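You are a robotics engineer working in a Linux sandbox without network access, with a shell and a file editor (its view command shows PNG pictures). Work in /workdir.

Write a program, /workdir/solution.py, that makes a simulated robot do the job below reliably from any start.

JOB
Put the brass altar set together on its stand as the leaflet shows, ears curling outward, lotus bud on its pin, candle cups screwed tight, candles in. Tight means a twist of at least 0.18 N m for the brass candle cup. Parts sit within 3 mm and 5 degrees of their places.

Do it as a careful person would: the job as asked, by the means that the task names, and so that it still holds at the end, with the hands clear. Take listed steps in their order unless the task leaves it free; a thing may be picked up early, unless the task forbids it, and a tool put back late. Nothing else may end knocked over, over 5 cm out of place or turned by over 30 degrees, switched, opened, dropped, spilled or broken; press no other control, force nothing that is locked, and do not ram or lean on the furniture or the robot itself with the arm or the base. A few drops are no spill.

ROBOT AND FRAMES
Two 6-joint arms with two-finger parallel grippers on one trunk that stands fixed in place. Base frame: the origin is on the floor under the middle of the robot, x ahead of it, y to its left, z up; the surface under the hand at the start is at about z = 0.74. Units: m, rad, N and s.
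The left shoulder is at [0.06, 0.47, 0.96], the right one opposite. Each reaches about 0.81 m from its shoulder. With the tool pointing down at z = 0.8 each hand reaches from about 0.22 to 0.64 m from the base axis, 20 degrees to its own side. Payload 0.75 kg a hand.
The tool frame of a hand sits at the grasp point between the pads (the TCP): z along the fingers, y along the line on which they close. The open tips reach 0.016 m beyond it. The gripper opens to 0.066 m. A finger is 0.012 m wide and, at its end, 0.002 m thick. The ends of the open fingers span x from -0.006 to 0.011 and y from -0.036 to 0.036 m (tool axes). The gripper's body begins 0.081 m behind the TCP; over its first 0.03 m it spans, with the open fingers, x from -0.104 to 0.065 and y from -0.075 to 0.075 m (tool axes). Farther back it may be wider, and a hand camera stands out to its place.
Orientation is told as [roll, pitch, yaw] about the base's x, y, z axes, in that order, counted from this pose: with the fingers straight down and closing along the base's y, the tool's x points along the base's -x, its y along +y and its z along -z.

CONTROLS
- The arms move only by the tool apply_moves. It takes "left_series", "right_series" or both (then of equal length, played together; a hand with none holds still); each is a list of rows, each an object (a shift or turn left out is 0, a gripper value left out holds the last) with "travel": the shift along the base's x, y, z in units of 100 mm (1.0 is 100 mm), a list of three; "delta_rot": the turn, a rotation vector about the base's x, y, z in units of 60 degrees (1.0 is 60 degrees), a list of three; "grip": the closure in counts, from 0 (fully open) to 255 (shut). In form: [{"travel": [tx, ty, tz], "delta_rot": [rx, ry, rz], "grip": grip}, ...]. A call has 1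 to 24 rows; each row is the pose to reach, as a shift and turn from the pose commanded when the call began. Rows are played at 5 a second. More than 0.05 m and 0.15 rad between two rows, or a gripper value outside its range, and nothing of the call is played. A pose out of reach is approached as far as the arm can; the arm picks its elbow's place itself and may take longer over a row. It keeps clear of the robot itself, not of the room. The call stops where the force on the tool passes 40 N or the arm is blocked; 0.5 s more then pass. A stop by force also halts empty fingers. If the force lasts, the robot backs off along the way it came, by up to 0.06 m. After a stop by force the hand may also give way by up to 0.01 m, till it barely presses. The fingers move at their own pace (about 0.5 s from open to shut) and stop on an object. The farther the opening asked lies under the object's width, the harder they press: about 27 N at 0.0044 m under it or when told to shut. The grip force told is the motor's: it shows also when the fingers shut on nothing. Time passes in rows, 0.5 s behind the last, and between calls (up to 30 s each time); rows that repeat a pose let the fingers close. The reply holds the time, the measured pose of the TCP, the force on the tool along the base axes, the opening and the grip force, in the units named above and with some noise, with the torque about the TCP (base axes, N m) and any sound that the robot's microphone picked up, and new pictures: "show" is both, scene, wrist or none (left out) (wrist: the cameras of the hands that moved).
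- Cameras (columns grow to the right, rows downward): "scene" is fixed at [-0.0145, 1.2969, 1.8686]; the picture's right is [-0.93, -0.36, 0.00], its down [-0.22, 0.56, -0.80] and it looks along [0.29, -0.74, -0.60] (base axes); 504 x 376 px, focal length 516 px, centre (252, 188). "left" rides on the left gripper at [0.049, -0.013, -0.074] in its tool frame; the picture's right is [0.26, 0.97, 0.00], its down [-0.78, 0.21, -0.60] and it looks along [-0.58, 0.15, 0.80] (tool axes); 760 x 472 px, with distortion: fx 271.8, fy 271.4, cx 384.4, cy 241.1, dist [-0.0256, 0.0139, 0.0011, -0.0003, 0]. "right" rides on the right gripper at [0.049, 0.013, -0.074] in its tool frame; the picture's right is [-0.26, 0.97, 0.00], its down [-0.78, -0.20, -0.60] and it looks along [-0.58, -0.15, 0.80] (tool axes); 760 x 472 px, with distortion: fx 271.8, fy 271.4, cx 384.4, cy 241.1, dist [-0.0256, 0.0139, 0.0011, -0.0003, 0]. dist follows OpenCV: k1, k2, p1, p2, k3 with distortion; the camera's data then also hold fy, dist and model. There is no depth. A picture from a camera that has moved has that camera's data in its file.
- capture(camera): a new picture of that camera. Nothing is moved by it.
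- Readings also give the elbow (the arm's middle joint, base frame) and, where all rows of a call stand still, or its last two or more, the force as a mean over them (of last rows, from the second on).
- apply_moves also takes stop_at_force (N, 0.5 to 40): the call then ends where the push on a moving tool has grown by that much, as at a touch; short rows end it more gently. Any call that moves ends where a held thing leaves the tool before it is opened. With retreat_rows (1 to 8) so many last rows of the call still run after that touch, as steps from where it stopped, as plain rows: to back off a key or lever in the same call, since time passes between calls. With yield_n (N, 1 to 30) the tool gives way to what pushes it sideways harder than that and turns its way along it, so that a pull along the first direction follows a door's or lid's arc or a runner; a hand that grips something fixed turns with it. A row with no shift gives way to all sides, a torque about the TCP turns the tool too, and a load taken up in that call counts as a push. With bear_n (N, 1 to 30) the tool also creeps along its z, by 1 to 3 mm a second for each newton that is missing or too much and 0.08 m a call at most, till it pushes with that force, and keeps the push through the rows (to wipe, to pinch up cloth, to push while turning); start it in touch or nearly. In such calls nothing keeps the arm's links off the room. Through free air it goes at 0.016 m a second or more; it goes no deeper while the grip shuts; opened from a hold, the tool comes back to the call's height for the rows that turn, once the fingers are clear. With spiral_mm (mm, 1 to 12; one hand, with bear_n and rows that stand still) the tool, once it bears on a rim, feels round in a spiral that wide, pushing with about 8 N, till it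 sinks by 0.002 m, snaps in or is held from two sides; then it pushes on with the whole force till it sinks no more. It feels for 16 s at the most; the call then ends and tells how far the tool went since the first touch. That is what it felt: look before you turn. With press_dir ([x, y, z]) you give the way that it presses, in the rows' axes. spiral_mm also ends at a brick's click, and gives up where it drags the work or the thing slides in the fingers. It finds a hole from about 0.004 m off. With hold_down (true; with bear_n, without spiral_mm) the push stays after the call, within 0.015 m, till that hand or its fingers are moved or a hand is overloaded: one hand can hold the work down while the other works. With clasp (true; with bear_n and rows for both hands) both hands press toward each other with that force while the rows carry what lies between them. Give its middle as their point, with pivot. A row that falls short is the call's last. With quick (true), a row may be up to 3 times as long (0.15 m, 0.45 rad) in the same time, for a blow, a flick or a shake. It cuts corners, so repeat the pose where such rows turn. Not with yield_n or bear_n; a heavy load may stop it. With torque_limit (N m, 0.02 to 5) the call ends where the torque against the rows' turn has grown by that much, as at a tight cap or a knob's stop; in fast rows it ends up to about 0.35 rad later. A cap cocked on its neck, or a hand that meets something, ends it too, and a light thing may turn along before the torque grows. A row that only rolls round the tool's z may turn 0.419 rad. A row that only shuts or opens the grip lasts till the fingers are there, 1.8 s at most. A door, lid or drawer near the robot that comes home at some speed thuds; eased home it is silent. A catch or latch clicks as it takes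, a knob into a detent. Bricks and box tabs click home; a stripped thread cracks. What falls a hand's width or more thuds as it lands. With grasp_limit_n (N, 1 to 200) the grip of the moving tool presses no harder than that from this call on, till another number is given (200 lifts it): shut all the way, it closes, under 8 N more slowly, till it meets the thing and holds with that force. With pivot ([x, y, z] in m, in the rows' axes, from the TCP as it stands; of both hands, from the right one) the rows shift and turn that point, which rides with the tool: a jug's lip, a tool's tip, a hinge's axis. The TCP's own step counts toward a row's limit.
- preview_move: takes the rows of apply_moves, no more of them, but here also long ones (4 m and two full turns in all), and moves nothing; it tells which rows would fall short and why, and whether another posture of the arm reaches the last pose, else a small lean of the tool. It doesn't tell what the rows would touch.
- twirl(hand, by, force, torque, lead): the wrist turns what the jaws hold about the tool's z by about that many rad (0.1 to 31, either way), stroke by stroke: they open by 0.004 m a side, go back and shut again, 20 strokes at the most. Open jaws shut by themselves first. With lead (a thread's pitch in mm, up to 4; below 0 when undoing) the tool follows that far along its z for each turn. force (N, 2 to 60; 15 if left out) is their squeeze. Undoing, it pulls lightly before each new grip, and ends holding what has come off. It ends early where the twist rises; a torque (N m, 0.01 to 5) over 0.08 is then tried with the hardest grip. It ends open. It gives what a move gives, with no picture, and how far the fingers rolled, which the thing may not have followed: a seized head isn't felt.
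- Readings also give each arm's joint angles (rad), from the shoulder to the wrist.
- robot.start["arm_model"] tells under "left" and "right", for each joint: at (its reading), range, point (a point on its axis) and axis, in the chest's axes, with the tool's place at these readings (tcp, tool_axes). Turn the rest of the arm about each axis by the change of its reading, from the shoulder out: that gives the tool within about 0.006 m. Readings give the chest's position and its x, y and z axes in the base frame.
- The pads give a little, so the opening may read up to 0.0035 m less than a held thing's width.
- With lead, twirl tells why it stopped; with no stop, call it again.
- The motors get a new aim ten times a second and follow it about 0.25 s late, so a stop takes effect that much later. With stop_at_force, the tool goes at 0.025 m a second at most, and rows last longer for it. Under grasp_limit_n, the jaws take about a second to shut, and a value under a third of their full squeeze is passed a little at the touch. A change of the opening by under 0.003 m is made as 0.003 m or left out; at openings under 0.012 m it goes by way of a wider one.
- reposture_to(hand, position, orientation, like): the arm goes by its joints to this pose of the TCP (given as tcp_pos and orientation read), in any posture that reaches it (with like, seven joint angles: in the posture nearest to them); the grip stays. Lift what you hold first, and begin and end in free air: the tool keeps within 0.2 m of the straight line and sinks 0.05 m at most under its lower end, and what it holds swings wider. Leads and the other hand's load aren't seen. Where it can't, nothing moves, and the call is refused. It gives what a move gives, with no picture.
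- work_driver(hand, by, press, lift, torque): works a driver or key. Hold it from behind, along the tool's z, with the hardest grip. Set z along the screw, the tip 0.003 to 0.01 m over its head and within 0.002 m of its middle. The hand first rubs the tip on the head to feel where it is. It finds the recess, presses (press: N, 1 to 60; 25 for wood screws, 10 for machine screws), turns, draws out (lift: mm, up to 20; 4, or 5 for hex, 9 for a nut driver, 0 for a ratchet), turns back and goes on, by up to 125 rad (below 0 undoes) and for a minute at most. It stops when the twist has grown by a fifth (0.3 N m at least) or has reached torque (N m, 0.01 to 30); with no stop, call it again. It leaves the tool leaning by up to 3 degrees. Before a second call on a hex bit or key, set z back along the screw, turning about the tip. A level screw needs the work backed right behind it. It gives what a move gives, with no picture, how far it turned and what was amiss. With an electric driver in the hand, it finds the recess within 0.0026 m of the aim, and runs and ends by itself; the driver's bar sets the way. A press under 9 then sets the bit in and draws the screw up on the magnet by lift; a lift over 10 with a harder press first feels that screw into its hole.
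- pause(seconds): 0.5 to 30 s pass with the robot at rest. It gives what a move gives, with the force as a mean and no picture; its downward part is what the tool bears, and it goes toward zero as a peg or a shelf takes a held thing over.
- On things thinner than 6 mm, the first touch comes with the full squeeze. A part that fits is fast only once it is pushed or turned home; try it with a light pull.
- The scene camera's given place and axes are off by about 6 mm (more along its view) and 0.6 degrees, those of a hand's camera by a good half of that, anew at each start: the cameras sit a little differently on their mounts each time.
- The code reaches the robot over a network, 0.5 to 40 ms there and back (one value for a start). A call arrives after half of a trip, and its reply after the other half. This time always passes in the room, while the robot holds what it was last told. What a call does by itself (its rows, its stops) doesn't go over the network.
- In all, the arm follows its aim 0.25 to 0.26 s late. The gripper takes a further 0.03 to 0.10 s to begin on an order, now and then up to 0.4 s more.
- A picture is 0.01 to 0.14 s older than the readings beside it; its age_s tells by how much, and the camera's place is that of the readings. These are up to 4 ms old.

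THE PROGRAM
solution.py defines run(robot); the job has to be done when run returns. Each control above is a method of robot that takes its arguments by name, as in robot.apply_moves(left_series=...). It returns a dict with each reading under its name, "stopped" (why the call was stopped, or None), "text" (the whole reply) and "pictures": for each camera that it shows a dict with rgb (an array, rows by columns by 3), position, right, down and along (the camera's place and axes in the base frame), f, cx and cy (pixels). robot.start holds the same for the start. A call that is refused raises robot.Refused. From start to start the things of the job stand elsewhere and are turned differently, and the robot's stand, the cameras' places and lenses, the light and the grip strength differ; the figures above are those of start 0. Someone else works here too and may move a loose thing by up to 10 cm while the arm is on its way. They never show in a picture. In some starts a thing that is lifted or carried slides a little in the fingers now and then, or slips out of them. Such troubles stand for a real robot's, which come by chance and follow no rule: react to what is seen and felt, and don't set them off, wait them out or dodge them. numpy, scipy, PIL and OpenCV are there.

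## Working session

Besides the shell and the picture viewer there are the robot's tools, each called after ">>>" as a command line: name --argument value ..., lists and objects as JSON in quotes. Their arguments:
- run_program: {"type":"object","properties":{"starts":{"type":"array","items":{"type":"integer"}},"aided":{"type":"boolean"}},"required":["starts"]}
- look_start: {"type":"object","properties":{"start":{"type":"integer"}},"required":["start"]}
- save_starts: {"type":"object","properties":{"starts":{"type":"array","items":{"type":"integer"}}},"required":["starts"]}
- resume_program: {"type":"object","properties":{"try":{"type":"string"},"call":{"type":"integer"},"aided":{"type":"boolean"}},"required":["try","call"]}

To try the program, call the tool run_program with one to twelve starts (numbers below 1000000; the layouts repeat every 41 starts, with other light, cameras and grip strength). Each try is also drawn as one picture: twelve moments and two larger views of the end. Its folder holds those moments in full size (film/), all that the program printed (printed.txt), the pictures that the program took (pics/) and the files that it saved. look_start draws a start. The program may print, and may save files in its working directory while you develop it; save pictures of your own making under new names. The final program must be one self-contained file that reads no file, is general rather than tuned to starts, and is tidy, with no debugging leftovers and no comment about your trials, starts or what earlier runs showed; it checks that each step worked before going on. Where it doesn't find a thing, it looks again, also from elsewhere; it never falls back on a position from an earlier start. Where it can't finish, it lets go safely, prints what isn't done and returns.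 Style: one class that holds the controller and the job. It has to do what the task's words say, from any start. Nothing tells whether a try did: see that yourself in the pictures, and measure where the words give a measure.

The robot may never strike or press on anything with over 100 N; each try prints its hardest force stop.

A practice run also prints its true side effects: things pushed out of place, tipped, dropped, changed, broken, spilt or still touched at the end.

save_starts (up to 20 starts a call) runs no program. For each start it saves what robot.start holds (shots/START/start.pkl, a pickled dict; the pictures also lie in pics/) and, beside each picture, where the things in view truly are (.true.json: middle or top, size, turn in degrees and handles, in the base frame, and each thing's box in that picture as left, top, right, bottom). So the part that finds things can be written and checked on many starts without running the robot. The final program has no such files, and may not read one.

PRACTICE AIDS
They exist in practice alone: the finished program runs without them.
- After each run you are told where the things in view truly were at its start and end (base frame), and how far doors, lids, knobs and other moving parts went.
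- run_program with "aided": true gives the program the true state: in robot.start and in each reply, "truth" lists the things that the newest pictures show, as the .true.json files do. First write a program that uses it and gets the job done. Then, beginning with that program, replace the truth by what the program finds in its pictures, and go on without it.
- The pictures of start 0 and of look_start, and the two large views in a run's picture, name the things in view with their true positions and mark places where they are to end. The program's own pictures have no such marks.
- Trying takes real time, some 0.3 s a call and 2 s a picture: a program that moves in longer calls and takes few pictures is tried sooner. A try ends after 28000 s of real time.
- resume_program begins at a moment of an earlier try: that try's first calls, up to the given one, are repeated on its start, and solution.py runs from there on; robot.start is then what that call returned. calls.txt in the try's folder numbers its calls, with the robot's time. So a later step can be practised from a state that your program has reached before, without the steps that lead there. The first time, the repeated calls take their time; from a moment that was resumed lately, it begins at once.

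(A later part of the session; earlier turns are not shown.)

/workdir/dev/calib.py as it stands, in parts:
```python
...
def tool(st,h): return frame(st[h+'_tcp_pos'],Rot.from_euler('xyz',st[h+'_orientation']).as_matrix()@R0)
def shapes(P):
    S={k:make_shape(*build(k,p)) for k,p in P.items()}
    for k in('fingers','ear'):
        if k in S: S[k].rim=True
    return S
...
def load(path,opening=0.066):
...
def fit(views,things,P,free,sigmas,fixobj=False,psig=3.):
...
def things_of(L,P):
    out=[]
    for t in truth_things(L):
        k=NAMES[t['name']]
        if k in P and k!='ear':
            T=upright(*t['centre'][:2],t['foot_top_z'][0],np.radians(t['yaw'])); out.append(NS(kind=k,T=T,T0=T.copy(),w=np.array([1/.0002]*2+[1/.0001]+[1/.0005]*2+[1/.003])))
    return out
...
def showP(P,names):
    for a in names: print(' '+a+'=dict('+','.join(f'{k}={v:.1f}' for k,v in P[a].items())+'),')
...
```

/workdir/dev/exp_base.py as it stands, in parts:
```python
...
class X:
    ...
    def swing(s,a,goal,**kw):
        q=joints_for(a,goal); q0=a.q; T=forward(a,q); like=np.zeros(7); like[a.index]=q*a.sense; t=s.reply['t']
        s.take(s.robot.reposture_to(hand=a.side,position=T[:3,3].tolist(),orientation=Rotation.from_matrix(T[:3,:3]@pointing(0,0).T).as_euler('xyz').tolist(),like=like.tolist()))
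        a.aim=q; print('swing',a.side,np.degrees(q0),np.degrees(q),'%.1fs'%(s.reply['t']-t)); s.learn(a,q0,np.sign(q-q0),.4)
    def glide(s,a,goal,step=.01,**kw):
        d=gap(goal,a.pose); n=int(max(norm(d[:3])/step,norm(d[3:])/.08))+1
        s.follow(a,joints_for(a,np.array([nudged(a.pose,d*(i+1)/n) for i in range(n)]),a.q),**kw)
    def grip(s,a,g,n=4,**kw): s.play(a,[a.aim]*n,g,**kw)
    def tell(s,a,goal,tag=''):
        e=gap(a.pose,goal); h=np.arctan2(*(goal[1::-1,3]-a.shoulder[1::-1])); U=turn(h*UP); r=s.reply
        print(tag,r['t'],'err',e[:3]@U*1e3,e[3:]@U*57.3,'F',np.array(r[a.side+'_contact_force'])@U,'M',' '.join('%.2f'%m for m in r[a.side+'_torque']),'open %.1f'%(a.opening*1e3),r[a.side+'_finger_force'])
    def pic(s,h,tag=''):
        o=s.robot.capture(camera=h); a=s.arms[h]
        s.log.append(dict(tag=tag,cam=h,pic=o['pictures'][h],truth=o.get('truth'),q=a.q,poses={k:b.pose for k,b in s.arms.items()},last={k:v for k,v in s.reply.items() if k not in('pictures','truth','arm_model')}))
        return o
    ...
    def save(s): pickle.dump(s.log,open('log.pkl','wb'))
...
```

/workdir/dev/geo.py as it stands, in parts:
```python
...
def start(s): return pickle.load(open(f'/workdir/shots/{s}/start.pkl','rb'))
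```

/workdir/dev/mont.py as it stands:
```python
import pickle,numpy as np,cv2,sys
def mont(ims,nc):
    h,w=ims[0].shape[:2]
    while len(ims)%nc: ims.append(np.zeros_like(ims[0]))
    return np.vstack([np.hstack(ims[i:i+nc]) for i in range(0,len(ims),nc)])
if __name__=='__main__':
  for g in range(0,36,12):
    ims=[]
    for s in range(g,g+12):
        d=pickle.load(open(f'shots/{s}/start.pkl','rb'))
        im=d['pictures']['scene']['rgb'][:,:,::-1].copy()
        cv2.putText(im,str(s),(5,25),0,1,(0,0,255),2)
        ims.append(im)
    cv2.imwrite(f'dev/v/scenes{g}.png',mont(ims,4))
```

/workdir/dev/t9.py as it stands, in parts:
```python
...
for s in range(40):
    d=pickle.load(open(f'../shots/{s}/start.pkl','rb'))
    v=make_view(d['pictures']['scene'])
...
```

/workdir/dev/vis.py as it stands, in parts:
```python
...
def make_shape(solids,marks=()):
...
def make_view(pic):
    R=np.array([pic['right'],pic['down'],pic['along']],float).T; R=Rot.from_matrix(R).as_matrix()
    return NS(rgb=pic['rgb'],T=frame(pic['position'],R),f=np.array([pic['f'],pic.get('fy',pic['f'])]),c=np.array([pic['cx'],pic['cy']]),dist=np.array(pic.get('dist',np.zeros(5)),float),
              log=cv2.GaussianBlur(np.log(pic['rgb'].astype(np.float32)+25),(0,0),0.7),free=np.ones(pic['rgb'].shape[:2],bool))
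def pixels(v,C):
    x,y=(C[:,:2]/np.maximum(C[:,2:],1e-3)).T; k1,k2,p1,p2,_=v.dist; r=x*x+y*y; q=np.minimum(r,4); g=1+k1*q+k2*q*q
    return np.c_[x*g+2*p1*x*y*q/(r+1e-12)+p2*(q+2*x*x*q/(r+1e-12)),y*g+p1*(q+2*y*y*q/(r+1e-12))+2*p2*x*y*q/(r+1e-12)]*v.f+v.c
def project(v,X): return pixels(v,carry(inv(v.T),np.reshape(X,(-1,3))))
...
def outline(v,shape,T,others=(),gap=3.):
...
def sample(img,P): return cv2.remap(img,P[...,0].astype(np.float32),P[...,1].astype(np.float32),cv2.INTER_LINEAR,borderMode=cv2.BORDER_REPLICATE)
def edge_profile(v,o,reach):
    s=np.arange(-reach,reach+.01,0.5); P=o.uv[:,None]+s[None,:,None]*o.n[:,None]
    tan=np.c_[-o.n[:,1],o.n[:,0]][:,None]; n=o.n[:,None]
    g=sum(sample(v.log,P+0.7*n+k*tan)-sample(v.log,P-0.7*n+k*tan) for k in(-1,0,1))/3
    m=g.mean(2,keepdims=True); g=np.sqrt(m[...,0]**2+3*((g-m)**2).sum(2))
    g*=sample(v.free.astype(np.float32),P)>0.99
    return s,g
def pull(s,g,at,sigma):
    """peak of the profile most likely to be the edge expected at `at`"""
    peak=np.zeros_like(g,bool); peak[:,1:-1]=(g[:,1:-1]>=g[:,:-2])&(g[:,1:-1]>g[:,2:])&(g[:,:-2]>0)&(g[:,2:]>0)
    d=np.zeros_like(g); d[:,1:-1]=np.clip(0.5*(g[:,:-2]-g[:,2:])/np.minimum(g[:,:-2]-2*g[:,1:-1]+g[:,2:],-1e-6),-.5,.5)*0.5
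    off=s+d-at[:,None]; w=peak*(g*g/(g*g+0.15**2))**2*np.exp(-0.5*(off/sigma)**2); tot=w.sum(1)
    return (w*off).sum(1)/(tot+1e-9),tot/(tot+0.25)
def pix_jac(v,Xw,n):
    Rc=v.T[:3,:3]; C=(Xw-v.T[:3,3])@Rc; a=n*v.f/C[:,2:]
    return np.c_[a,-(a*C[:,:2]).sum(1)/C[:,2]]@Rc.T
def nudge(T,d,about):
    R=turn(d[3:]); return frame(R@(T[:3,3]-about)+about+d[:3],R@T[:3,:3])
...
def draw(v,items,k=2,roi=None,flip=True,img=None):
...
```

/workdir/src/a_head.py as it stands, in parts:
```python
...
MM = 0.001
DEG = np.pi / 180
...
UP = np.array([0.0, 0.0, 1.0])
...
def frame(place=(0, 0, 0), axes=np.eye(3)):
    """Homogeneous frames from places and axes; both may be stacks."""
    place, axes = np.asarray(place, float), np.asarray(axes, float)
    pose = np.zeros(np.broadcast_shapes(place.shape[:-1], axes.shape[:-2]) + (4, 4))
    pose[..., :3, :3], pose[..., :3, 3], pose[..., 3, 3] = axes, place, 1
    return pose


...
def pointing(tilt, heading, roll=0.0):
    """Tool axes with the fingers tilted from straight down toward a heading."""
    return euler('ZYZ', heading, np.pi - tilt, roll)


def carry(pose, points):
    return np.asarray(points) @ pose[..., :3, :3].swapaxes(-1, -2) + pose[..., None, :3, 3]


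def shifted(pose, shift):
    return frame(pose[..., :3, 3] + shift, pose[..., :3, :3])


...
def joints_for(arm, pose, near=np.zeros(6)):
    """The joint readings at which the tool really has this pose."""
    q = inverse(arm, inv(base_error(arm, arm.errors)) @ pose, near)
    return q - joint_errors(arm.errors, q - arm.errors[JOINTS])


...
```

View /workdir/dev/v/a.png

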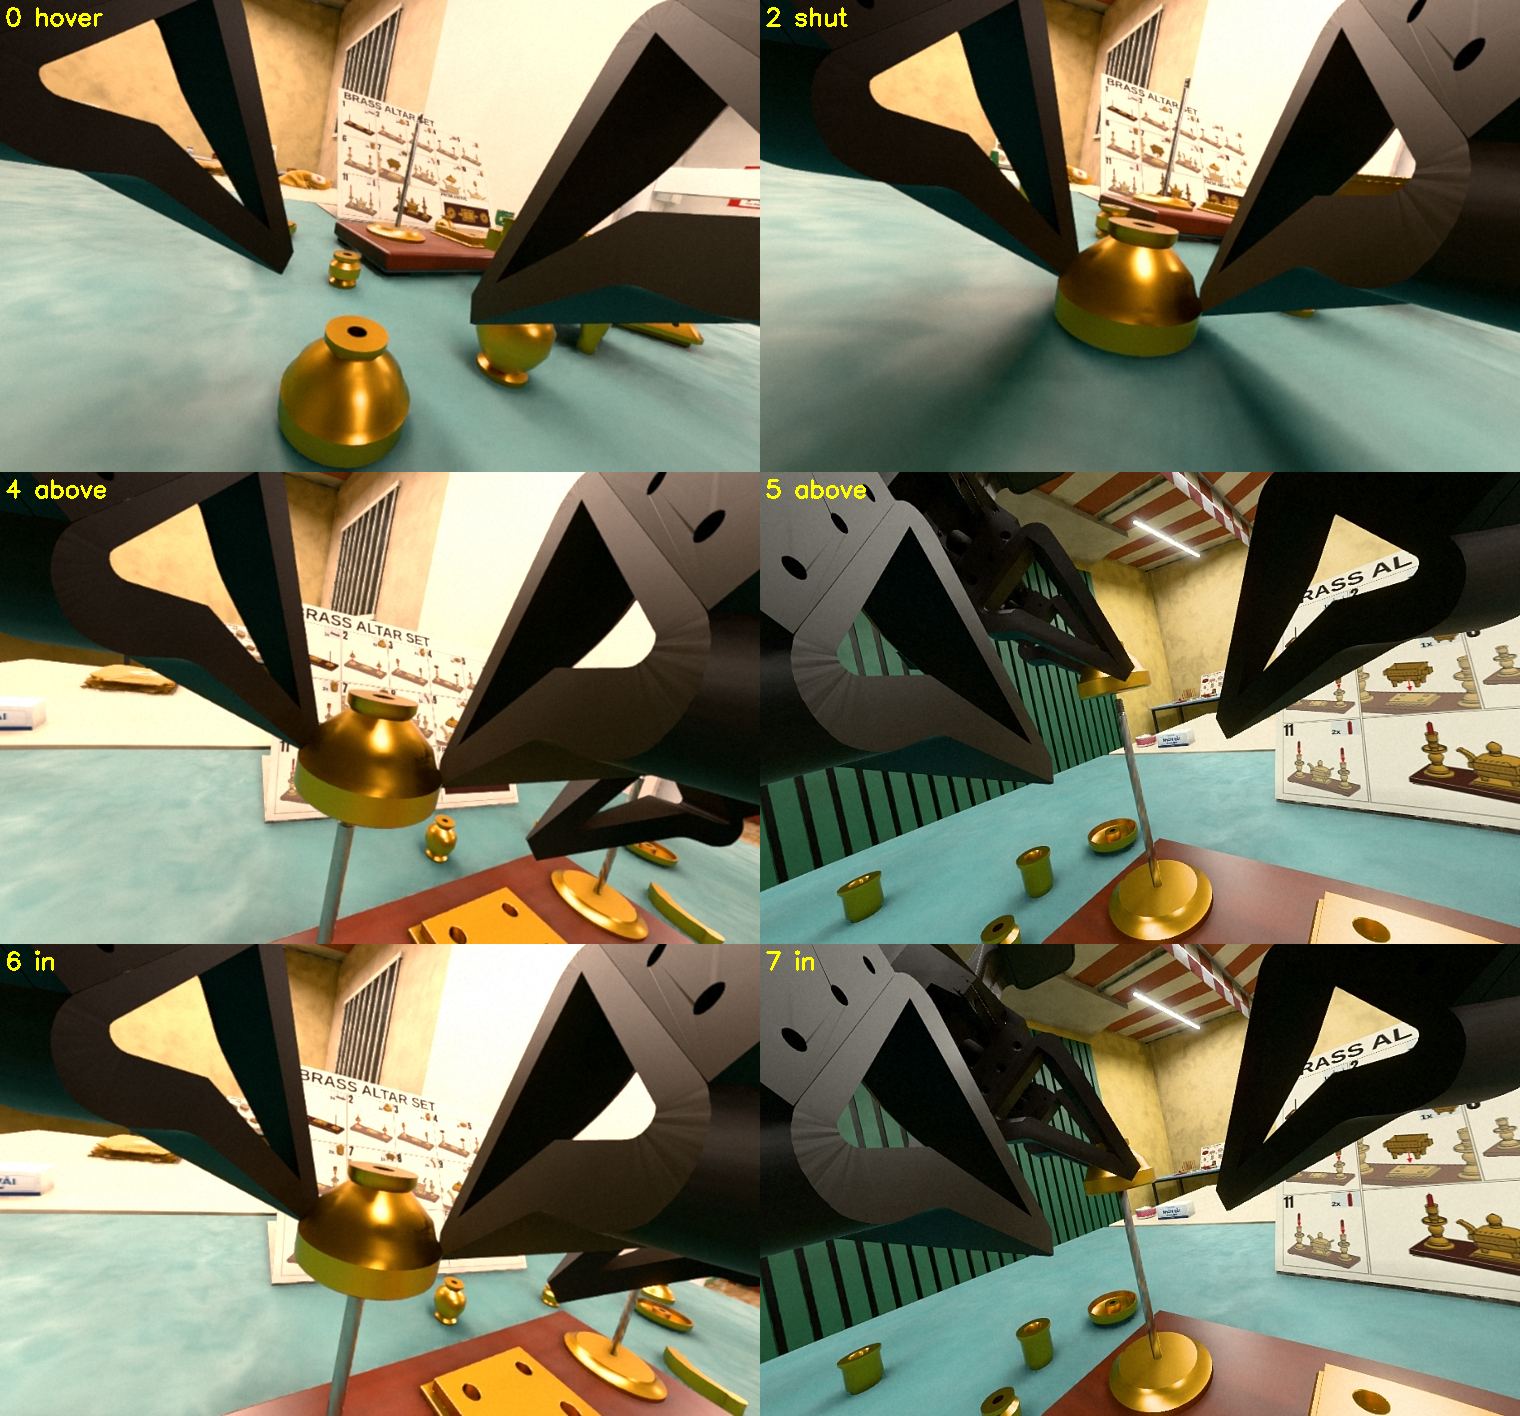

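```bash
cd /workdir/dev && sed -i "s/; print('swing',a.side,np.degrees(q0),np.degrees(q),'%.1fs'%(s.reply\['t'\]-t))//" exp_base.py && cat >> exp_base.py <<'E'
    def hand(s,a,p,tilt,ahead=0,off=0):
        h=np.arctan2(p[1]-a.shoulder[1],p[0]-a.shoulder[0])+off*DEG
        return frame(np.array(p)-ahead*np.array([np.cos(h),np.sin(h),0]),pointing(tilt*DEG,h))@frame([0,.0023 if a.side=='left' and ahead else 0,0])
    def see(s,a,p,tag,r=.04):
        o=s.pic(a.side,tag); print('   ',tag,[(t['name'][6:10],t['centre'][:2],t['foot_top_z'],t['yaw'],t['tilt']) for t in o.get('truth',[]) if norm(np.subtract(t['centre'][:2],p[:2]))<r])
    def pick(s,a,B,tag,up=.06,**kw):
        print(tag,'q',np.degrees(joints_for(a,shifted(B,up*UP))),np.degrees(joints_for(a,B)))
        s.swing(a,shifted(B,(1.0-B[2,3])*UP)); s.swing(a,shifted(B,up*UP))
        for d in(.03,.008,0): s.glide(a,shifted(B,d*UP))
        s.grip(a,255,**kw); s.tell(a,B,'shut'); G=shifted(B,up*UP); s.glide(a,shifted(B,.02*UP)); s.glide(a,G); s.tell(a,G,'lift'); s.see(a,B[:3,3],tag); s.swing(a,shifted(B,(1.0-B[2,3])*UP))
    def lower(s,a,T,ds,tag='in'):
        for d in ds: G=shifted(T,d*MM*UP); s.glide(a,G,learn=False); s.tell(a,G,tag+' %d'%d)
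    def above(s,a,T):
        s.swing(a,shifted(T,.04*UP))
        for d in(20,10,4): G=shifted(T,d*MM*UP); s.glide(a,G)
        s.tell(a,G,'above')
E
cat > exp3.py <<'E'
def run(robot):
    s=X(robot); L,R=s.arms['left'],s.arms['right']
    s.swing(R,s.hand(R,[.3,-.5,1.0],10)); seat=.776; rod=[.5302,.0951]
    for tag,p,z,off,h in(('bell',[.3533,.2283],20,0,.03),('vase',[.3476,.143],34,0,.045),('pan',[.6,.2203],21,-20,.015),('neck',[.4594,.1854],20.5,0,.024),('cup',[.4009,.3862],22,0,0)):
        s.pick(L,s.hand(L,p+[.74+z*MM],45,.002,off),tag)
        T=s.hand(L,rod+[.901+z*MM],45,.002); s.above(L,T); s.see(L,rod,'above')
        if tag=='cup': break
        d=(seat-.901)*1000; s.lower(L,T,[-4,-14]+([d+10] if d<-30 else [])+[d-3,d-8]); s.see(L,rod,'down'); seat+=h
        s.glide(L,shifted(T,d*MM*UP),learn=False); s.grip(L,0); s.tell(L,shifted(T,d*MM*UP),'open'); s.glide(L,shifted(T,.03*UP),step=.02); s.see(L,rod,'left')
        s.swing(L,shifted(T,.08*UP))
    s.lower(L,T,[-3,-8,-12]); s.see(L,rod,'down')
    s.save()
E
cat ../src/a_head.py exp_base.py exp3.py > ../solution.py
```

```text
(no output)
```

>>> run_program --starts '[0]' --aided true

```text
start 0: the program crashed; ended at 59 s after 51 calls; force stops 0; side effects: none; picture: runs/010_start0/film.png
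truly, at the start (base frame, m): brass bell piece middle [0.353, 0.228, 0.755], turned -74.0 degrees; brass vase piece middle [0.646, -0.092, 0.763], turned -54.0 degrees; brass drip pan middle [0.6, 0.219, 0.747], turned 90.0 degrees; brass neck piece middle [0.459, 0.185, 0.752], turned -142.0 degrees; red altar candle middle [0.401, -0.297, 0.775], turned -97.0 degrees; brass censer ear middle [0.498, -0.296, 0.748], turned -154.0 degrees; brass bell piece middle [0.587, -0.522, 0.755], turned 46.0 degrees; brass vase piece middle [0.348, 0.143, 0.763], turned 39.0 degrees; brass drip pan middle [0.556, -0.422, 0.747], turned 161.0 degrees; brass neck piece middle [0.628, -0.273, 0.752], turned 147.0 degrees; red altar candle middle [0.396, -0.341, 0.775], turned -97.0 degrees; brass censer ear middle [0.382, -0.46, 0.774], turned -97.0 degrees; brass censer pot middle [0.374, 0.052, 0.777], turned -167.0 degrees; brass censer lid middle [0.359, -0.05, 0.765], turned -147.0 degrees; brass lotus bud middle [0.402, -0.176, 0.758], turned 36.0 degrees; brass candle cup middle [0.401, 0.386, 0.757], turned 57.0 degrees
truly, at the end (base frame, m): brass bell piece middle [0.529, 0.095, 0.791], turned -73.0 degrees; brass vase piece middle [0.645, -0.093, 0.763], turned -55.0 degrees; brass drip pan middle [0.6, 0.219, 0.747], turned 90.0 degrees; brass neck piece middle [0.459, 0.185, 0.752], turned -142.0 degrees; red altar candle middle [0.401, -0.297, 0.775], turned -97.0 degrees; brass censer ear middle [0.498, -0.296, 0.748], turned -154.0 degrees; brass bell piece middle [0.587, -0.522, 0.755], turned 46.0 degrees; brass vase piece middle [0.669, -0.066, 0.762], turned -17.0 degrees; brass drip pan middle [0.556, -0.422, 0.747], turned 161.0 degrees; brass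 neck piece middle [0.628, -0.273, 0.752], turned 147.0 degrees; red altar candle middle [0.396, -0.341, 0.775], turned -97.0 degrees; brass censer ear middle [0.382, -0.46, 0.774], turned -97.0 degrees; brass censer pot middle [0.374, 0.052, 0.777], turned -167.0 degrees; brass censer lid middle [0.359, -0.05, 0.765], turned -147.0 degrees; brass lotus bud middle [0.402, -0.176, 0.758], turned 36.0 degrees; brass candle cup middle [0.401, 0.386, 0.757], turned 57.0 degrees
.4] F [-0.4 -0.9 -6.1] M -0.08 -0.05 0.04 open 33.5 27.0
    vase [('vase', [0.349, 0.143], [0.803, 0.849], 37.0, 1)]
above 49.5 err [-0.5  0.5 -0.3] [-0.5 -0.1  0.5] F [-0.2 -0.3 -0.5] M 0.02 0.09 0.03 open 33.5 27.4
    above [('bell', [0.529, 0.095], [0.776, 0.806], -73.0, 0), ('vase', [0.533, 0.093], [0.91, 0.957], 47.0, 2)]
in -4 50.2 err [-0.1 -1.   0.5] [ 0.3  0.1 -0.4] F [ 0.6  1.  -1. ] M 0.06 0.12 0.02 open 33.5 26.8
in -14 51.1 err [ 1.5 -1.2  7.2] [ 0.1 -1.1 -0.3] F [ 0.9 -1.1  4.8] M 0.11 0.10 0.02 open 33.4 26.7
!! stopped in row 7 (left hand): the held thing left the tool; the commanded pose is now the measured one []
in -84 53.2 err [ 2.1  1.2 19.9] [ 0.  -0.9 -0.1] F [-3.6 -0.3  3. ] M -0.04 -0.01 -0.01 open 5.7 27.3
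in -97 54.6 err [ 8.2  2.1 29.3] [ 0.8 -3.7 -0.6] F [-1.   1.4  9.1] M 0.00 -0.02 -0.05 open 3.1 27.0
in -102 56.0 err [ 8.7  1.6 33.3] [ 0.2 -3.7  0.2] F [ 1.3  0.4 10.3] M -0.10 -0.05 -0.02 open 3.0 26.7
    down [('bell', [0.529, 0.095], [0.776, 0.806], -73.0, 0)]
open 59.0 err [ 2.5 -0.6 13.9] [ 0.7 -1.1 -0.9] F [ 1.1 -0.7  0.6] M 0.02 -0.02 -0.02 open 65.8 0.0
Traceback (most recent call last):
  File "solution.py", line 230, in run
    s.glide(L,shifted(T,d*MM*UP),learn=False); s.grip(L,0); s.tell(L,shifted(T,d*MM*UP),'open'); s.glide(L,shifted(T,.03*UP),step=.02); s.see(L,rod,'left')
                                                                                                 ~~~~~~~^^^^^^^^^^^^^^^^^^^^^^^^^^^^^^
  File "solution.py", line 192, in glide
    s.follow(a,joints_for(a,np.array([nudged(a.pose,d*(i+1)/n) for i in range(n)]),a.q),**kw)
    ~~~~~~~~^^^^^^^^^^^^^^^^^^^^^^^^^^^^^^^^^^^^^^^^^^^^^^^^^^^^^^^^^^^^^^^^^^^^^^^^^^^^^^^^^
  File "solution.py", line 179, in follow
    s.play(a,list(aims)+[aims[-1]]*hold,**kw)
    ~~~~~~^^^^^^^^^^^^^^^^^^^^^^^^^^^^^^^^^^^
  File "solution.py", line 174, in play
    s.take(s.robot.apply_moves(**{a.side+'_series':rows},**kw)); a.aim=aims[i:i+24][-1]
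           ~~~~~~~~~~~~~~~~~~~^^^^^^^^^^^^^^^^^^^^^^^^^^^^^^^^
Refused: row 1 steps farther than a row can; nothing moved
```

```bash
cd /workdir && head -20 runs/010_start0/printed.txt | cut -c1-150; ls runs/010_start0/pics | grep png | tr '\n' ' '; cat runs/010_start0/calls.txt | awk '{printf "%s:%s:%s ",$1,$2,substr($4,1,3)}'
```

```text
bell q [-41.8  12.7 145.5   1.  -24.6   6.1] [-41.7  27.7 144.1   1.9 -38.1   5.1]
shut 9.8 err [ 1.  -0.2 -0.3] [-0.1 -0.5 -0.1] F [-2.6 -1.4  3.6] M 0.06 0.14 0.01 open 44.8 26.6
lift 12.4 err [-3.3  1.2 -2.8] [ 0.   0.7 -0.1] F [-0.9  0.2 -6.7] M -0.08 -0.09 0.06 open 44.8 26.6
    bell [('bell', [0.351, 0.232], [0.797, 0.828], -74.0, 1)]
above 17.7 err [-0.  -1.2 -1.7] [-0.3 -0.1 -0. ] F [ 0.4 -0.  -1.3] M 0.09 0.07 0.00 open 44.8 27.1
    above [('bell', [0.529, 0.093], [0.904, 0.934], -73.0, 0)]
in -4 18.4 err [-0.5  0.2 -0.2] [-0.4 -0.   0.1] F [ 1.3  0.1 -0.9] M 0.05 0.06 0.00 open 44.8 26.6
in -14 19.1 err [-0.7  0.3  1.2] [-0.  -0.1 -0.1] F [ 0.6  1.1 -0.2] M 0.11 0.02 -0.02 open 44.8 26.8
in -115 21.9 err [1.5 4.7 2.7] [-0.3 -0.4  0.4] F [-3.   1.3 -0.3] M 0.09 0.08 0.00 open 44.8 27.0
in -128 23.1 err [1.3 2.9 3.6] [-0.7 -0.2  0.5] F [-4.8  2.5  2.4] M -0.01 -0.07 0.00 open 44.8 26.5
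!! None ["left hand out of reach, approached as far as the arm can: row 1 (row 1: the arm can't take that pose from this posture; short by 0.008 m and
in -133 24.0 err [2.5 3.5 9. ] [-0.2  0.1  0.4] F [-5.8  2.   6.4] M -0.08 -0.08 0.03 open 44.8 26.9
    down [('bell', [0.53, 0.094], [0.776, 0.806], -72.0, 0)]
open 28.0 err [ 1.7 -7.5  3.3] [-1.5 -0.8 -1.4] F [ 1.4  0.6 -2.6] M 0.01 -0.04 0.08 open 65.8 0.0
    left [('bell', [0.529, 0.095], [0.776, 0.806], -73.0, 0)]
vase q [-50.8  15.7 133.6   0.2 -15.6   7. ] [-50.7  27.7 132.9   1.6 -27.    5.5]
shut 41.8 err [-3.9  8.7 -6. ] [1.6 1.4 1.7] F [-1.5 -0.2  2.1] M 0.06 0.10 -0.04 open 33.5 27.3
lift 44.4 err [-2.8  1.  -2.3] [0.2 0.8 0.4] F [-0.4 -0.9 -6.1] M -0.08 -0.05 0.04 open 33.5 27.0
    vase [('vase', [0.349, 0.143], [0.803, 0.849], 37.0, 1)]
above 49.5 err [-0.5  0.5 -0.3] [-0.5 -0.1  0.5] F [-0.2 -0.3 -0.5] M 0.02 0.09 0.03 open 33.5 27.4
000_left.png 000_right.png 000_scene.png 012_left.png 019_left.png 026_left.png 031_left.png 044_left.png 051_left.png 058_left.png 1:1.9:rep 2:3.9:rep 3:5.4:rep 4:6.5:app 5:7.6:app 6:8.3:app 7:9.8:app 8:10.9:app 9:12.4:app 10:12.4:cap 11:14.0:rep 12:15.6:rep 13:16.3:app 14:17.0:app 15:17.7:app 16:17.7:cap 17:18.4:app 18:19.1:app 19:21.9:app 20:23.1:app 21:24.0:app 22:24.0:cap 23:26.4:app 24:28.0:app 25:30.3:app 26:30.3:cap 27:34.3:rep 28:35.8:rep 29:37.2:rep 30:38.3:app 31:39.4:app 32:40.3:app 33:41.8:app 34:42.9:app 35:44.4:app 36:44.4:cap 37:45.8:rep 38:47.2:rep 39:47.9:app 40:48.8:app 41:49.5:app 42:49.5:cap 43:50.2:app 44:51.1:app 45:53.2:app 46:54.6:app 47:56.0:app 48:56.0:cap 49:57.3:app 50:59.0:app 
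```

```bash
cd /workdir/dev && cat ../runs/007_start0/pics/007_left.json | tr -d ' \n'; echo; cat > t11.py <<'E'
from calib import *
import glob
np.set_printoptions(suppress=True,linewidth=150)
d=pickle.load(open('../shots/0/start.pkl','rb')); ims=[]
for h,fs in(('left',['016','007','012']),('right',['030','021','025'])):
    for f in fs:
        im=cv2.imread(f'../runs/007_start0/pics/{f}_{h}.png')[::-1,::-1]
        ims.append((255*(im/255.)**.55).astype('u1'))
cv2.imwrite('v/a.png',mont([ims[i] for i in(0,3,1,4,2,5)],2))
E
python3 t11.py
```

```text
{"position":[0.2558,0.4978,0.9585],"right":[-0.2789,0.9601,-0.0171],"down":[0.4974,0.1596,0.8527],"along":[0.8215,0.2293,-0.5222],"f":271.8,"cx":384.4,"cy":241.1,"fy":271.4,"dist":[-0.0256,0.0139,0.0011,-0.0003,0],"model":"radial","age_s":0.022}
```

View /workdir/dev/v/a.png

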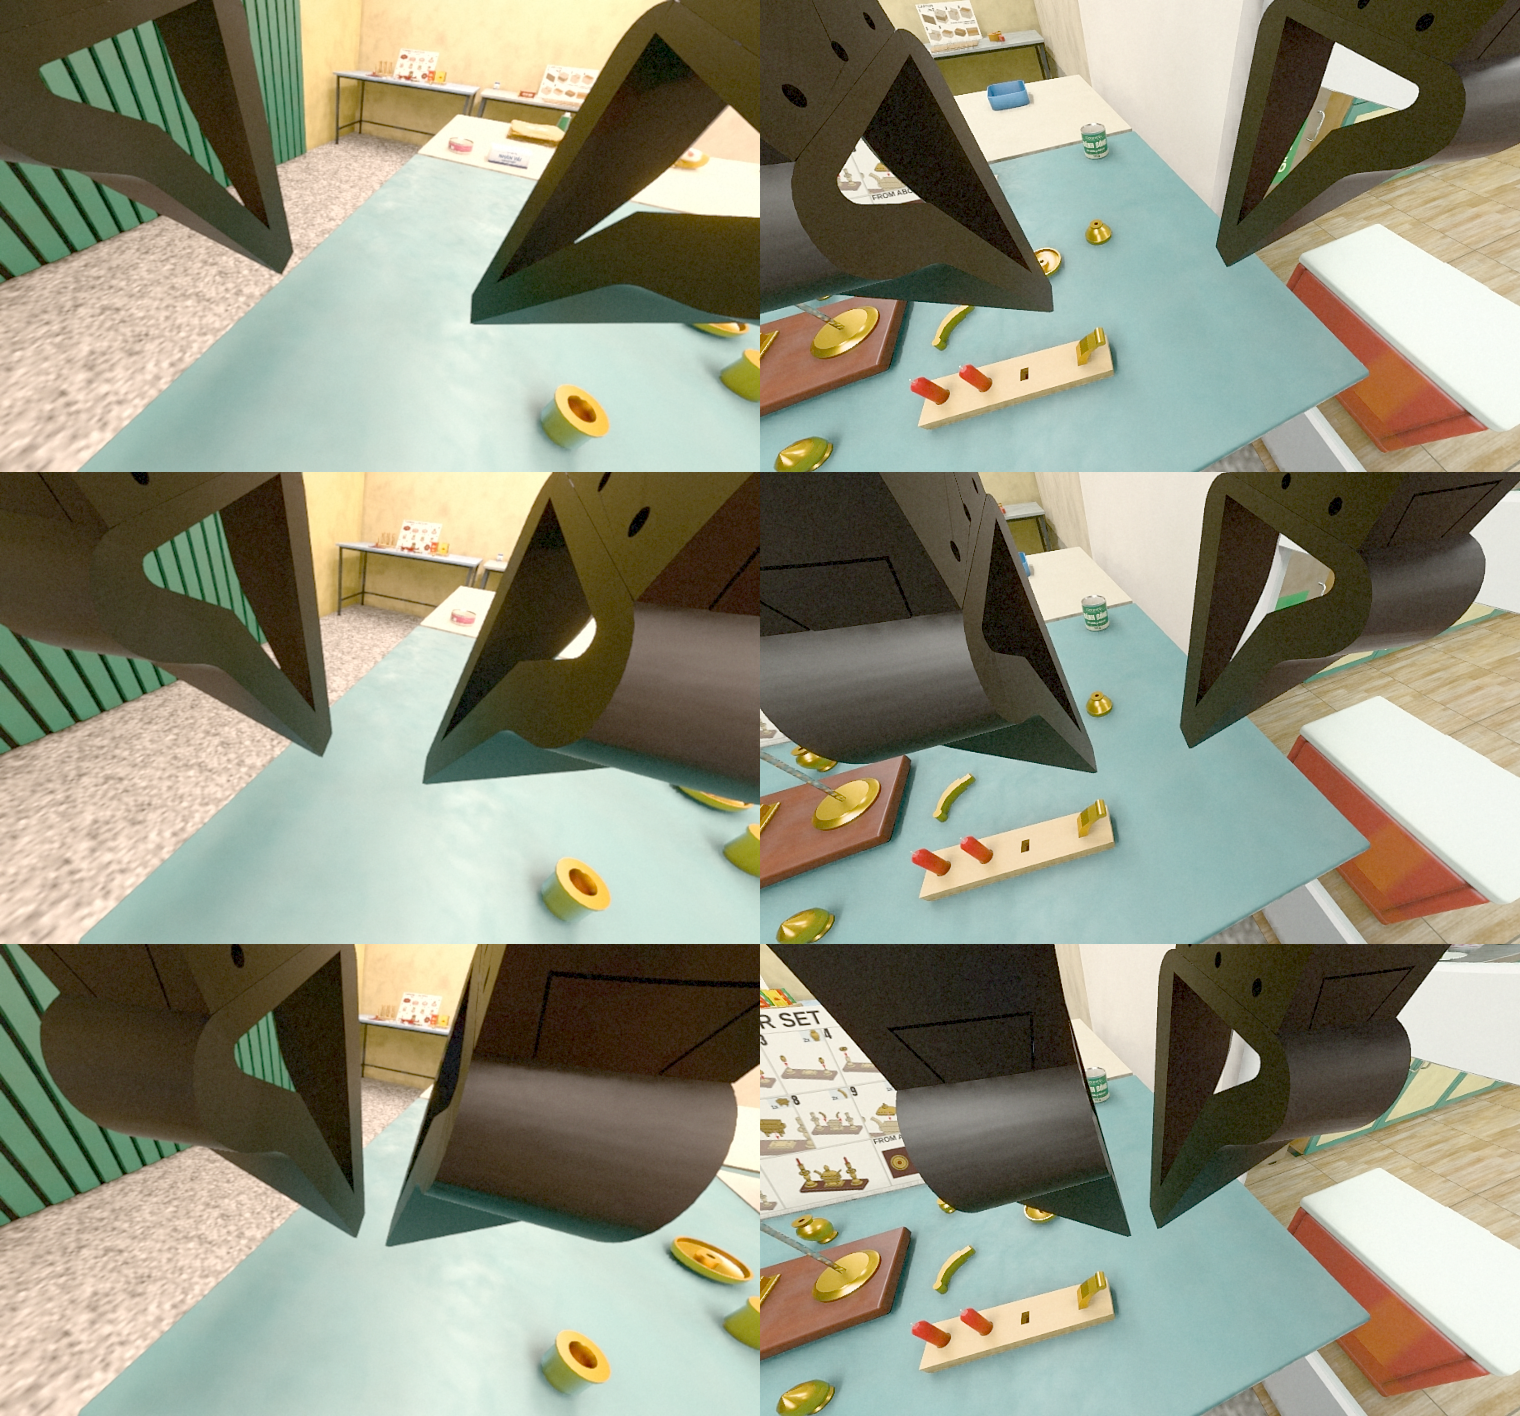

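```bash
cd /workdir/dev && cat > t12.py <<'E'
from calib import *
np.set_printoptions(suppress=True,linewidth=150)
P=dict(s=.065,y0=.24,zt=12.,xa=-.15,xb=9.04,tt=1.5,xf=-21.5,zf=-48.4,xk=19.2,zk=-37.6,tk=17.5,xh=17.,zh=-45.,rh=11.,tb=20.,xs=17.8,xs2=-22,zs=-81.,tf=17.)
def solids(q,op):
    p=NS(**q)
    def slab(pts): return np.array([[x,op/2+p.y0+p.s*(p.zt-z)+k*t,z] for x,z,t in pts for k in(0,1)])
    a=np.arange(16)*np.pi/8
    S=[slab([(p.xa,p.zt,p.tt),(p.xb,p.zt,p.tt),(p.xk,p.zk,p.tk),(p.xf,p.zf,p.tf)]),slab([(p.xh+p.rh*np.cos(t),p.zh+p.rh*np.sin(t),p.tb) for t in a]),slab([(p.xf,p.zf,p.tb),(p.xs,p.zf,p.tb),(p.xs,-81,p.tb),(p.xs2,-81,p.tb)])]
    return [s*[1,m,1] for m in(1,-1) for s in S]
def shape(q,op): S=make_shape(solids(q,op)); S.rim=True; return S
views=[];cams=[]
for s in range(40):
    d=pickle.load(open(f'../shots/{s}/start.pkl','rb'))
    for h in('left','right'):
        v=make_view(d['pictures'][h]); cams.append(NS(T0=inv(tool(d,h))@v.T,x=np.zeros(6))); v.cam=len(cams)-1; v.op=66.; v.op0=66; v.wo=10; views.append(v)
        if s==0:
            for f,op in zip(dict(left=['005','007','009','012','014','016'],right=['018','021','023','025','027','030'])[h],(50,35,19,10,0,66)):
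                u=make_view(dict(d['pictures'][h],rgb=cv2.imread(f'../runs/007_start0/pics/{f}_{h}.png')[:,:,::-1].copy())); u.cam=v.cam; u.op=u.op0=float(op); u.wo=10 if op==66 else 2.5
                if op: views.append(u)
print(np.round([c.T0[:3,3]*1000 for c in cams[:6]],1).tolist())
S=shape(P,66); g=np.arange(-10,10.1,2)/1000; D=np.array(list(itertools.product(g,g,g)))
for v in views:
    if v.op!=66: continue
    c=cams[v.cam]; v.T=c.T0
    dark=cv2.GaussianBlur(np.clip((v.log[...,1]-np.log(70+25))/.5,-1,1),(0,0),2); o=outline(v,S,np.eye(4),gap=8)
    uv=pixels(v,carry(inv(v.T),(o.X-D[:,None]).reshape(-1,3))).reshape(len(D),-1,2); c.x[:3]=D[(sample(dark,uv+5*o.n)-sample(dark,uv-5*o.n)).mean(1).argmax()]
keys=list(P); P1=dict(P); nc=len(cams); nv=len(views); n=6*nc+nv+len(keys)
for sg in [8,8,6,6,5,4,4,3,3,2,2,2,1.5,1.5,1,1]:
    V0=np.vstack(solids(P,66)); dV=np.array([(np.vstack(solids({**P,k:P[k]+1e-3},66))-V0) for k in keys]+[np.vstack(solids(P,66.001))-V0]); SH={}
    H=np.zeros((n,n)); r=np.zeros(n); Q=[]
    for i,v in enumerate(views):
        c=cams[v.cam]; v.T=nudge(c.T0,c.x,c.T0[:3,3]); key=round(v.op,2); S=SH[key]=SH.get(key) or shape(P,v.op)
        o=outline(v,S,np.eye(4),gap=4); s,g=edge_profile(v,o,np.ceil(3*sg)); J=pix_jac(v,o.X,o.n)
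        d=dV[:,S.E[o.e,0]]*(1-o.t[:,None])+dV[:,S.E[o.e,1]]*o.t[:,None]
        A=np.c_[-J,-np.cross(o.X-v.T[:3,3],J),(d*J).sum(2).T]; cols=np.r_[6*v.cam+np.arange(6),6*nc+nv+np.arange(len(keys)),6*nc+i]
        e,w=pull(s,g,np.zeros(len(J)),sg); Q.append((w*(abs(e)<1)).mean()); w=w/(2*sg*sg)*(5 if v.cam<2 else 1)*.2
        H[np.ix_(cols,cols)]+=A.T@(A*w[:,None]); r[cols]+=A.T@(w*e)
    w0=np.r_[np.tile([1/.0025]*3+[1/.005]*3,nc),[v.wo for v in views],[100 if k=='s' else .3 for k in keys]]**2
    m0=np.r_[-np.ravel([c.x for c in cams]),[v.op0-v.op for v in views],[P1[k]-P[k] for k in keys]]
    x=np.linalg.solve(H+np.diag(w0),r+w0*m0)
    for i,c in enumerate(cams): c.x+=x[6*i:6*i+6]
    for i,v in enumerate(views): v.op+=x[6*nc+i] if v.op0!=66 else 0
    for i,k in enumerate(keys): P[k]+=x[6*nc+nv+i]
    print(sg,np.mean(Q).round(2),end='; ')
print({k:round(float(x),3) for k,x in P.items()}); E=np.array([c.x for c in cams])*([1e3]*3+[57.3]*3)
print(E[:2].round(2),E[::2].mean(0).round(2),E[1::2].mean(0).round(2),E.std(0).round(2),[(round(v.op,1),round(q,2)) for v,q in zip(views[:12],Q)])
cv2.imwrite('v/a.png',mont([draw(views[i],[(shape(P,views[i].op),np.eye(4))],1,(0,110,760,362),img=(255*(views[i].rgb/255.)**.55).astype('u1')) for i in(5,8,4,10)],2))
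E
python3 t12.py
```

```text
[[48.0, -12.4, -74.1], [47.3, 12.7, -74.1], [47.2, -12.6, -74.5], [47.3, 12.6, -74.1], [47.7, -12.5, -74.6], [47.2, 12.7, -74.1]]
8 0.21; 8 0.25; 6 0.29; 6 0.31; 5 0.34; 4 0.38; 4 0.42; 3 0.44; 3 0.49; 2 0.52; 2 0.58; 2 0.59; 1.5 0.6; 1.5 0.62; 1 0.62; 1 0.63; {'s': 0.1, 'y0': -0.099, 'zt': 15.088, 'xa': -2.336, 'xb': 7.281, 'tt': 1.856, 'xf': -25.614, 'zf': -48.929, 'xk': 17.971, 'zk': -38.178, 'tk': 19.911, 'xh': 17.966, 'zh': -47.078, 'rh': 9.18, 'tb': 16.416, 'xs': 16.795, 'xs2': -30.606, 'zs': -81.0, 'tf': 17.0}
[[-5.92  1.69  2.47  0.14  0.04 -0.27]
 [-0.17  1.34 -2.98 -0.1   0.08  0.37]] [-0.37 -0.5  -0.27 -0.02  0.01 -0.02] [ 0.63  0.01  0.26 -0.   -0.01  0.06] [2.88 2.15 2.8  0.12 0.09 0.14] [(66.0, np.float64(0.66)), (np.float64(50.2), np.float64(0.63)), (np.float64(35.3), np.float64(0.59)), (np.float64(19.3), np.float64(0.5)), (np.float64(10.4), np.float64(0.46)), (66.0, np.float64(0.65)), (66.0, np.float64(0.62)), (np.float64(49.9), np.float64(0.59)), (np.float64(35.0), np.float64(0.53)), (np.float64(19.2), np.float64(0.49)), (np.float64(10.2), np.float64(0.55)), (66.0, np.float64(0.62))]
```

View /workdir/dev/v/a.png

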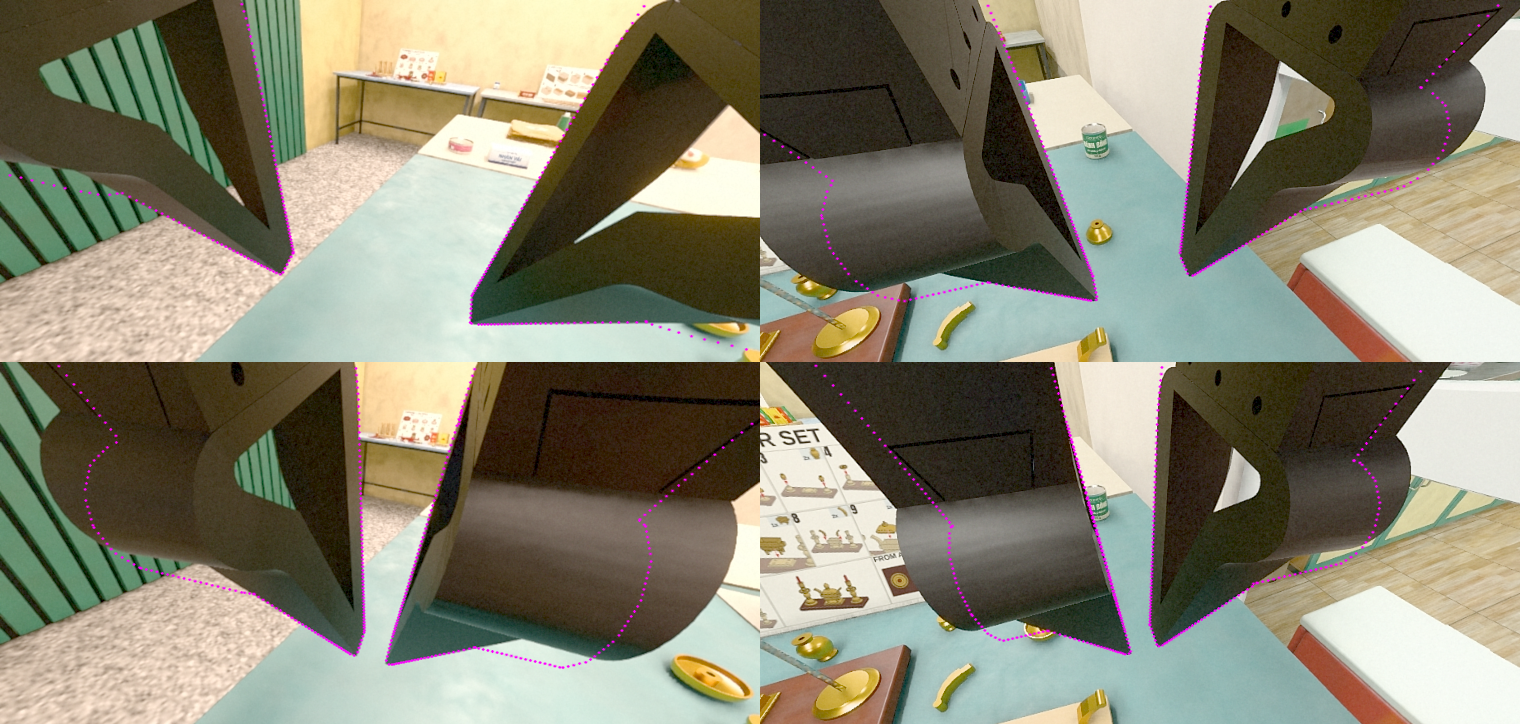

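```bash
cd /workdir/dev && python3 - <<'E'
s=open('t12.py').read()
s=s.replace("P=dict(s=.065,y0=.24,zt=12.,xa=-.15,xb=9.04,tt=1.5,xf=-21.5,zf=-48.4,xk=19.2,zk=-37.6,tk=17.5,xh=17.,zh=-45.,rh=11.,tb=20.,xs=17.8,xs2=-22,zs=-81.,tf=17.)",
"P=dict(s=.1,y0=-.1,zt=15.1,xa=-2.3,xb=7.3,tt=1.9,xf=-25.6,zf=-49,xk=16.,zk=-28.,tk=16.5,xh=16.5,zh=-46.5,rh=9.5,tb=22.5,xs=16.8,xs2=-26,tf=22.,xm=16.,ts=22.)")
s=s.replace("(p.xk,p.zk,p.tk),(p.xf,p.zf,p.tf)]","(p.xk,p.zk,p.tk),(p.xm,-44,p.tb),(p.xf,p.zf,p.tf)]").replace("(p.xs,-81,p.tb),(p.xs2,-81,p.tb)","(p.xs,-81,p.ts),(p.xs2,-81,p.ts)")
s=s.replace("print(np.round([c.T0","#").replace("[8,8,6,6,5,4,4,3,3,2,2,2,1.5,1.5,1,1]","[6,6,5,5,5,4,4,4,3,3,3,2,2,2,1.5,1.5,1,1]").replace("for i in(5,8,4,10)","for i in(5,8,4,10)").replace(",[(round(v.op,1),round(q,2)) for v,q in zip(views[:12],Q)]","")
open('t12.py','w').write(s)
E
python3 t12.py && python3 -c "
import cv2; a=cv2.imread('v/a.png'); cv2.imwrite('v/a.png',cv2.resize(a,None,fx=.7,fy=.7,interpolation=cv2.INTER_AREA))"
```

```text
6 0.28; 6 0.38; 5 0.41; 5 0.44; 5 0.45; 4 0.48; 4 0.52; 4 0.53; 3 0.57; 3 0.62; 3 0.64; 2 0.66; 2 0.7; 2 0.71; 1.5 0.71; 1.5 0.72; 1 0.71; 1 0.71; {'s': 0.099, 'y0': -0.039, 'zt': 15.329, 'xa': -2.618, 'xb': 7.057, 'tt': 1.799, 'xf': -26.872, 'zf': -51.567, 'xk': 16.127, 'zk': -30.46, 'tk': 17.608, 'xh': 16.485, 'zh': -49.964, 'rh': 9.629, 'tb': 19.693, 'xs': 16.852, 'xs2': -22.443, 'tf': 22.0, 'xm': 19.474, 'ts': 22.932}
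[[-6.36  1.62  2.14  0.12  0.33 -0.29]
 [-0.15  1.22 -2.88 -0.15 -0.05  0.3 ]] [-0.54 -0.49 -0.2  -0.02  0.01 -0.  ] [ 0.46  0.01  0.3   0.   -0.01  0.05] [2.93 2.15 3.01 0.13 0.13 0.15]
```

View /workdir/dev/v/a.png

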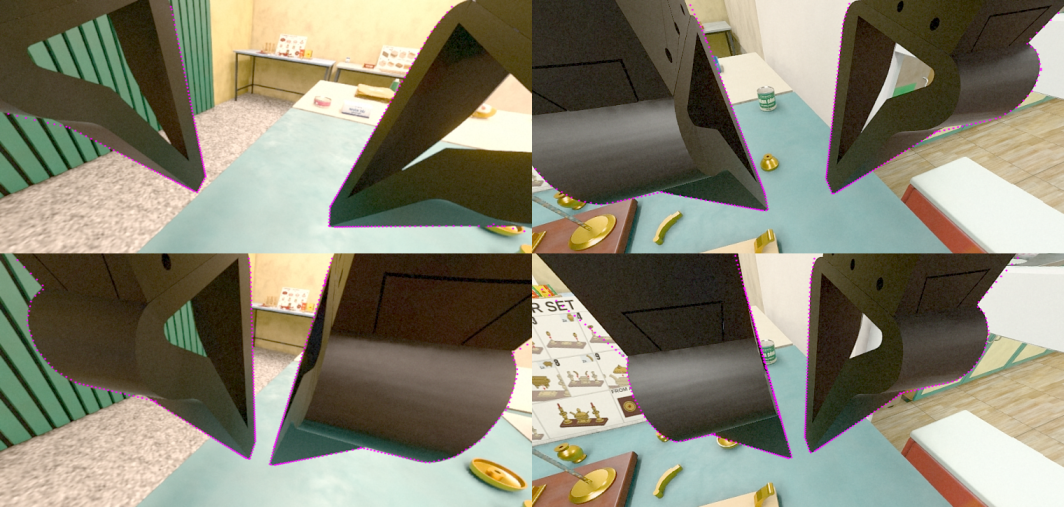

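```bash
cd /workdir/dev && python3 - <<'E'
from calib import *
views,things,P=pickle.load(open('cal1.pkl','rb'))
P['cup']=dict(r0=10.5,z0=.1,r1=12,z1=2,z2=28,r3=14.5,z3=32,h=34,hole=7.8)
th=[t for t in things]
vs=[v for v in views if min(np.linalg.norm(v.T[:3,3]-t.T[:3,3]) for t in things if t.kind=='cup')<.22]
fit(vs,th,P,['cup'],[2,1.5,1,1,1],psig=3); showP(P,['cup'])
SH=shapes(P); items=[(SH[t.kind],t.T) for t in things]; ims=[]
for kind,N in(('cup',3),('candle',2),('vase',1),('neck',2),('pan',2),('bud',2)):
    L=[]
    for t in things:
        if t.kind!=kind: continue
        c=carry(t.T,SH[kind].mid)
        for v in views:
            C=carry(inv(v.T),c); uv=project(v,c)[0]
            if C[2]<0.03 or not(40<uv[0]<720 and 40<uv[1]<440) or not v.free[int(uv[1]),int(uv[0])]: continue
            L.append((np.linalg.norm(C)+(v.T[2,3]-c[2])*.5,v,uv,np.linalg.norm(C)))
    for _,v,uv,d in sorted(L,key=lambda l:l[0])[:N]:
        r=int(SH[kind].radius/d*272*1.3); im=cv2.resize(draw(v,items,330/(2*r),(uv[0]-r,uv[1]-r,2*r,2*r)),(330,330)); ims.append(im)
cv2.imwrite('v/a.png',mont(ims,4))
E
```

```text
2 0.55; 1.5 0.558; 1 0.541; 1 0.541; 1 0.541; 
 cup=dict(r0=10.5,z0=0.1,r1=11.6,z1=1.0,z2=27.4,r3=15.9,z3=33.7,h=34.0,hole=8.1),
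```

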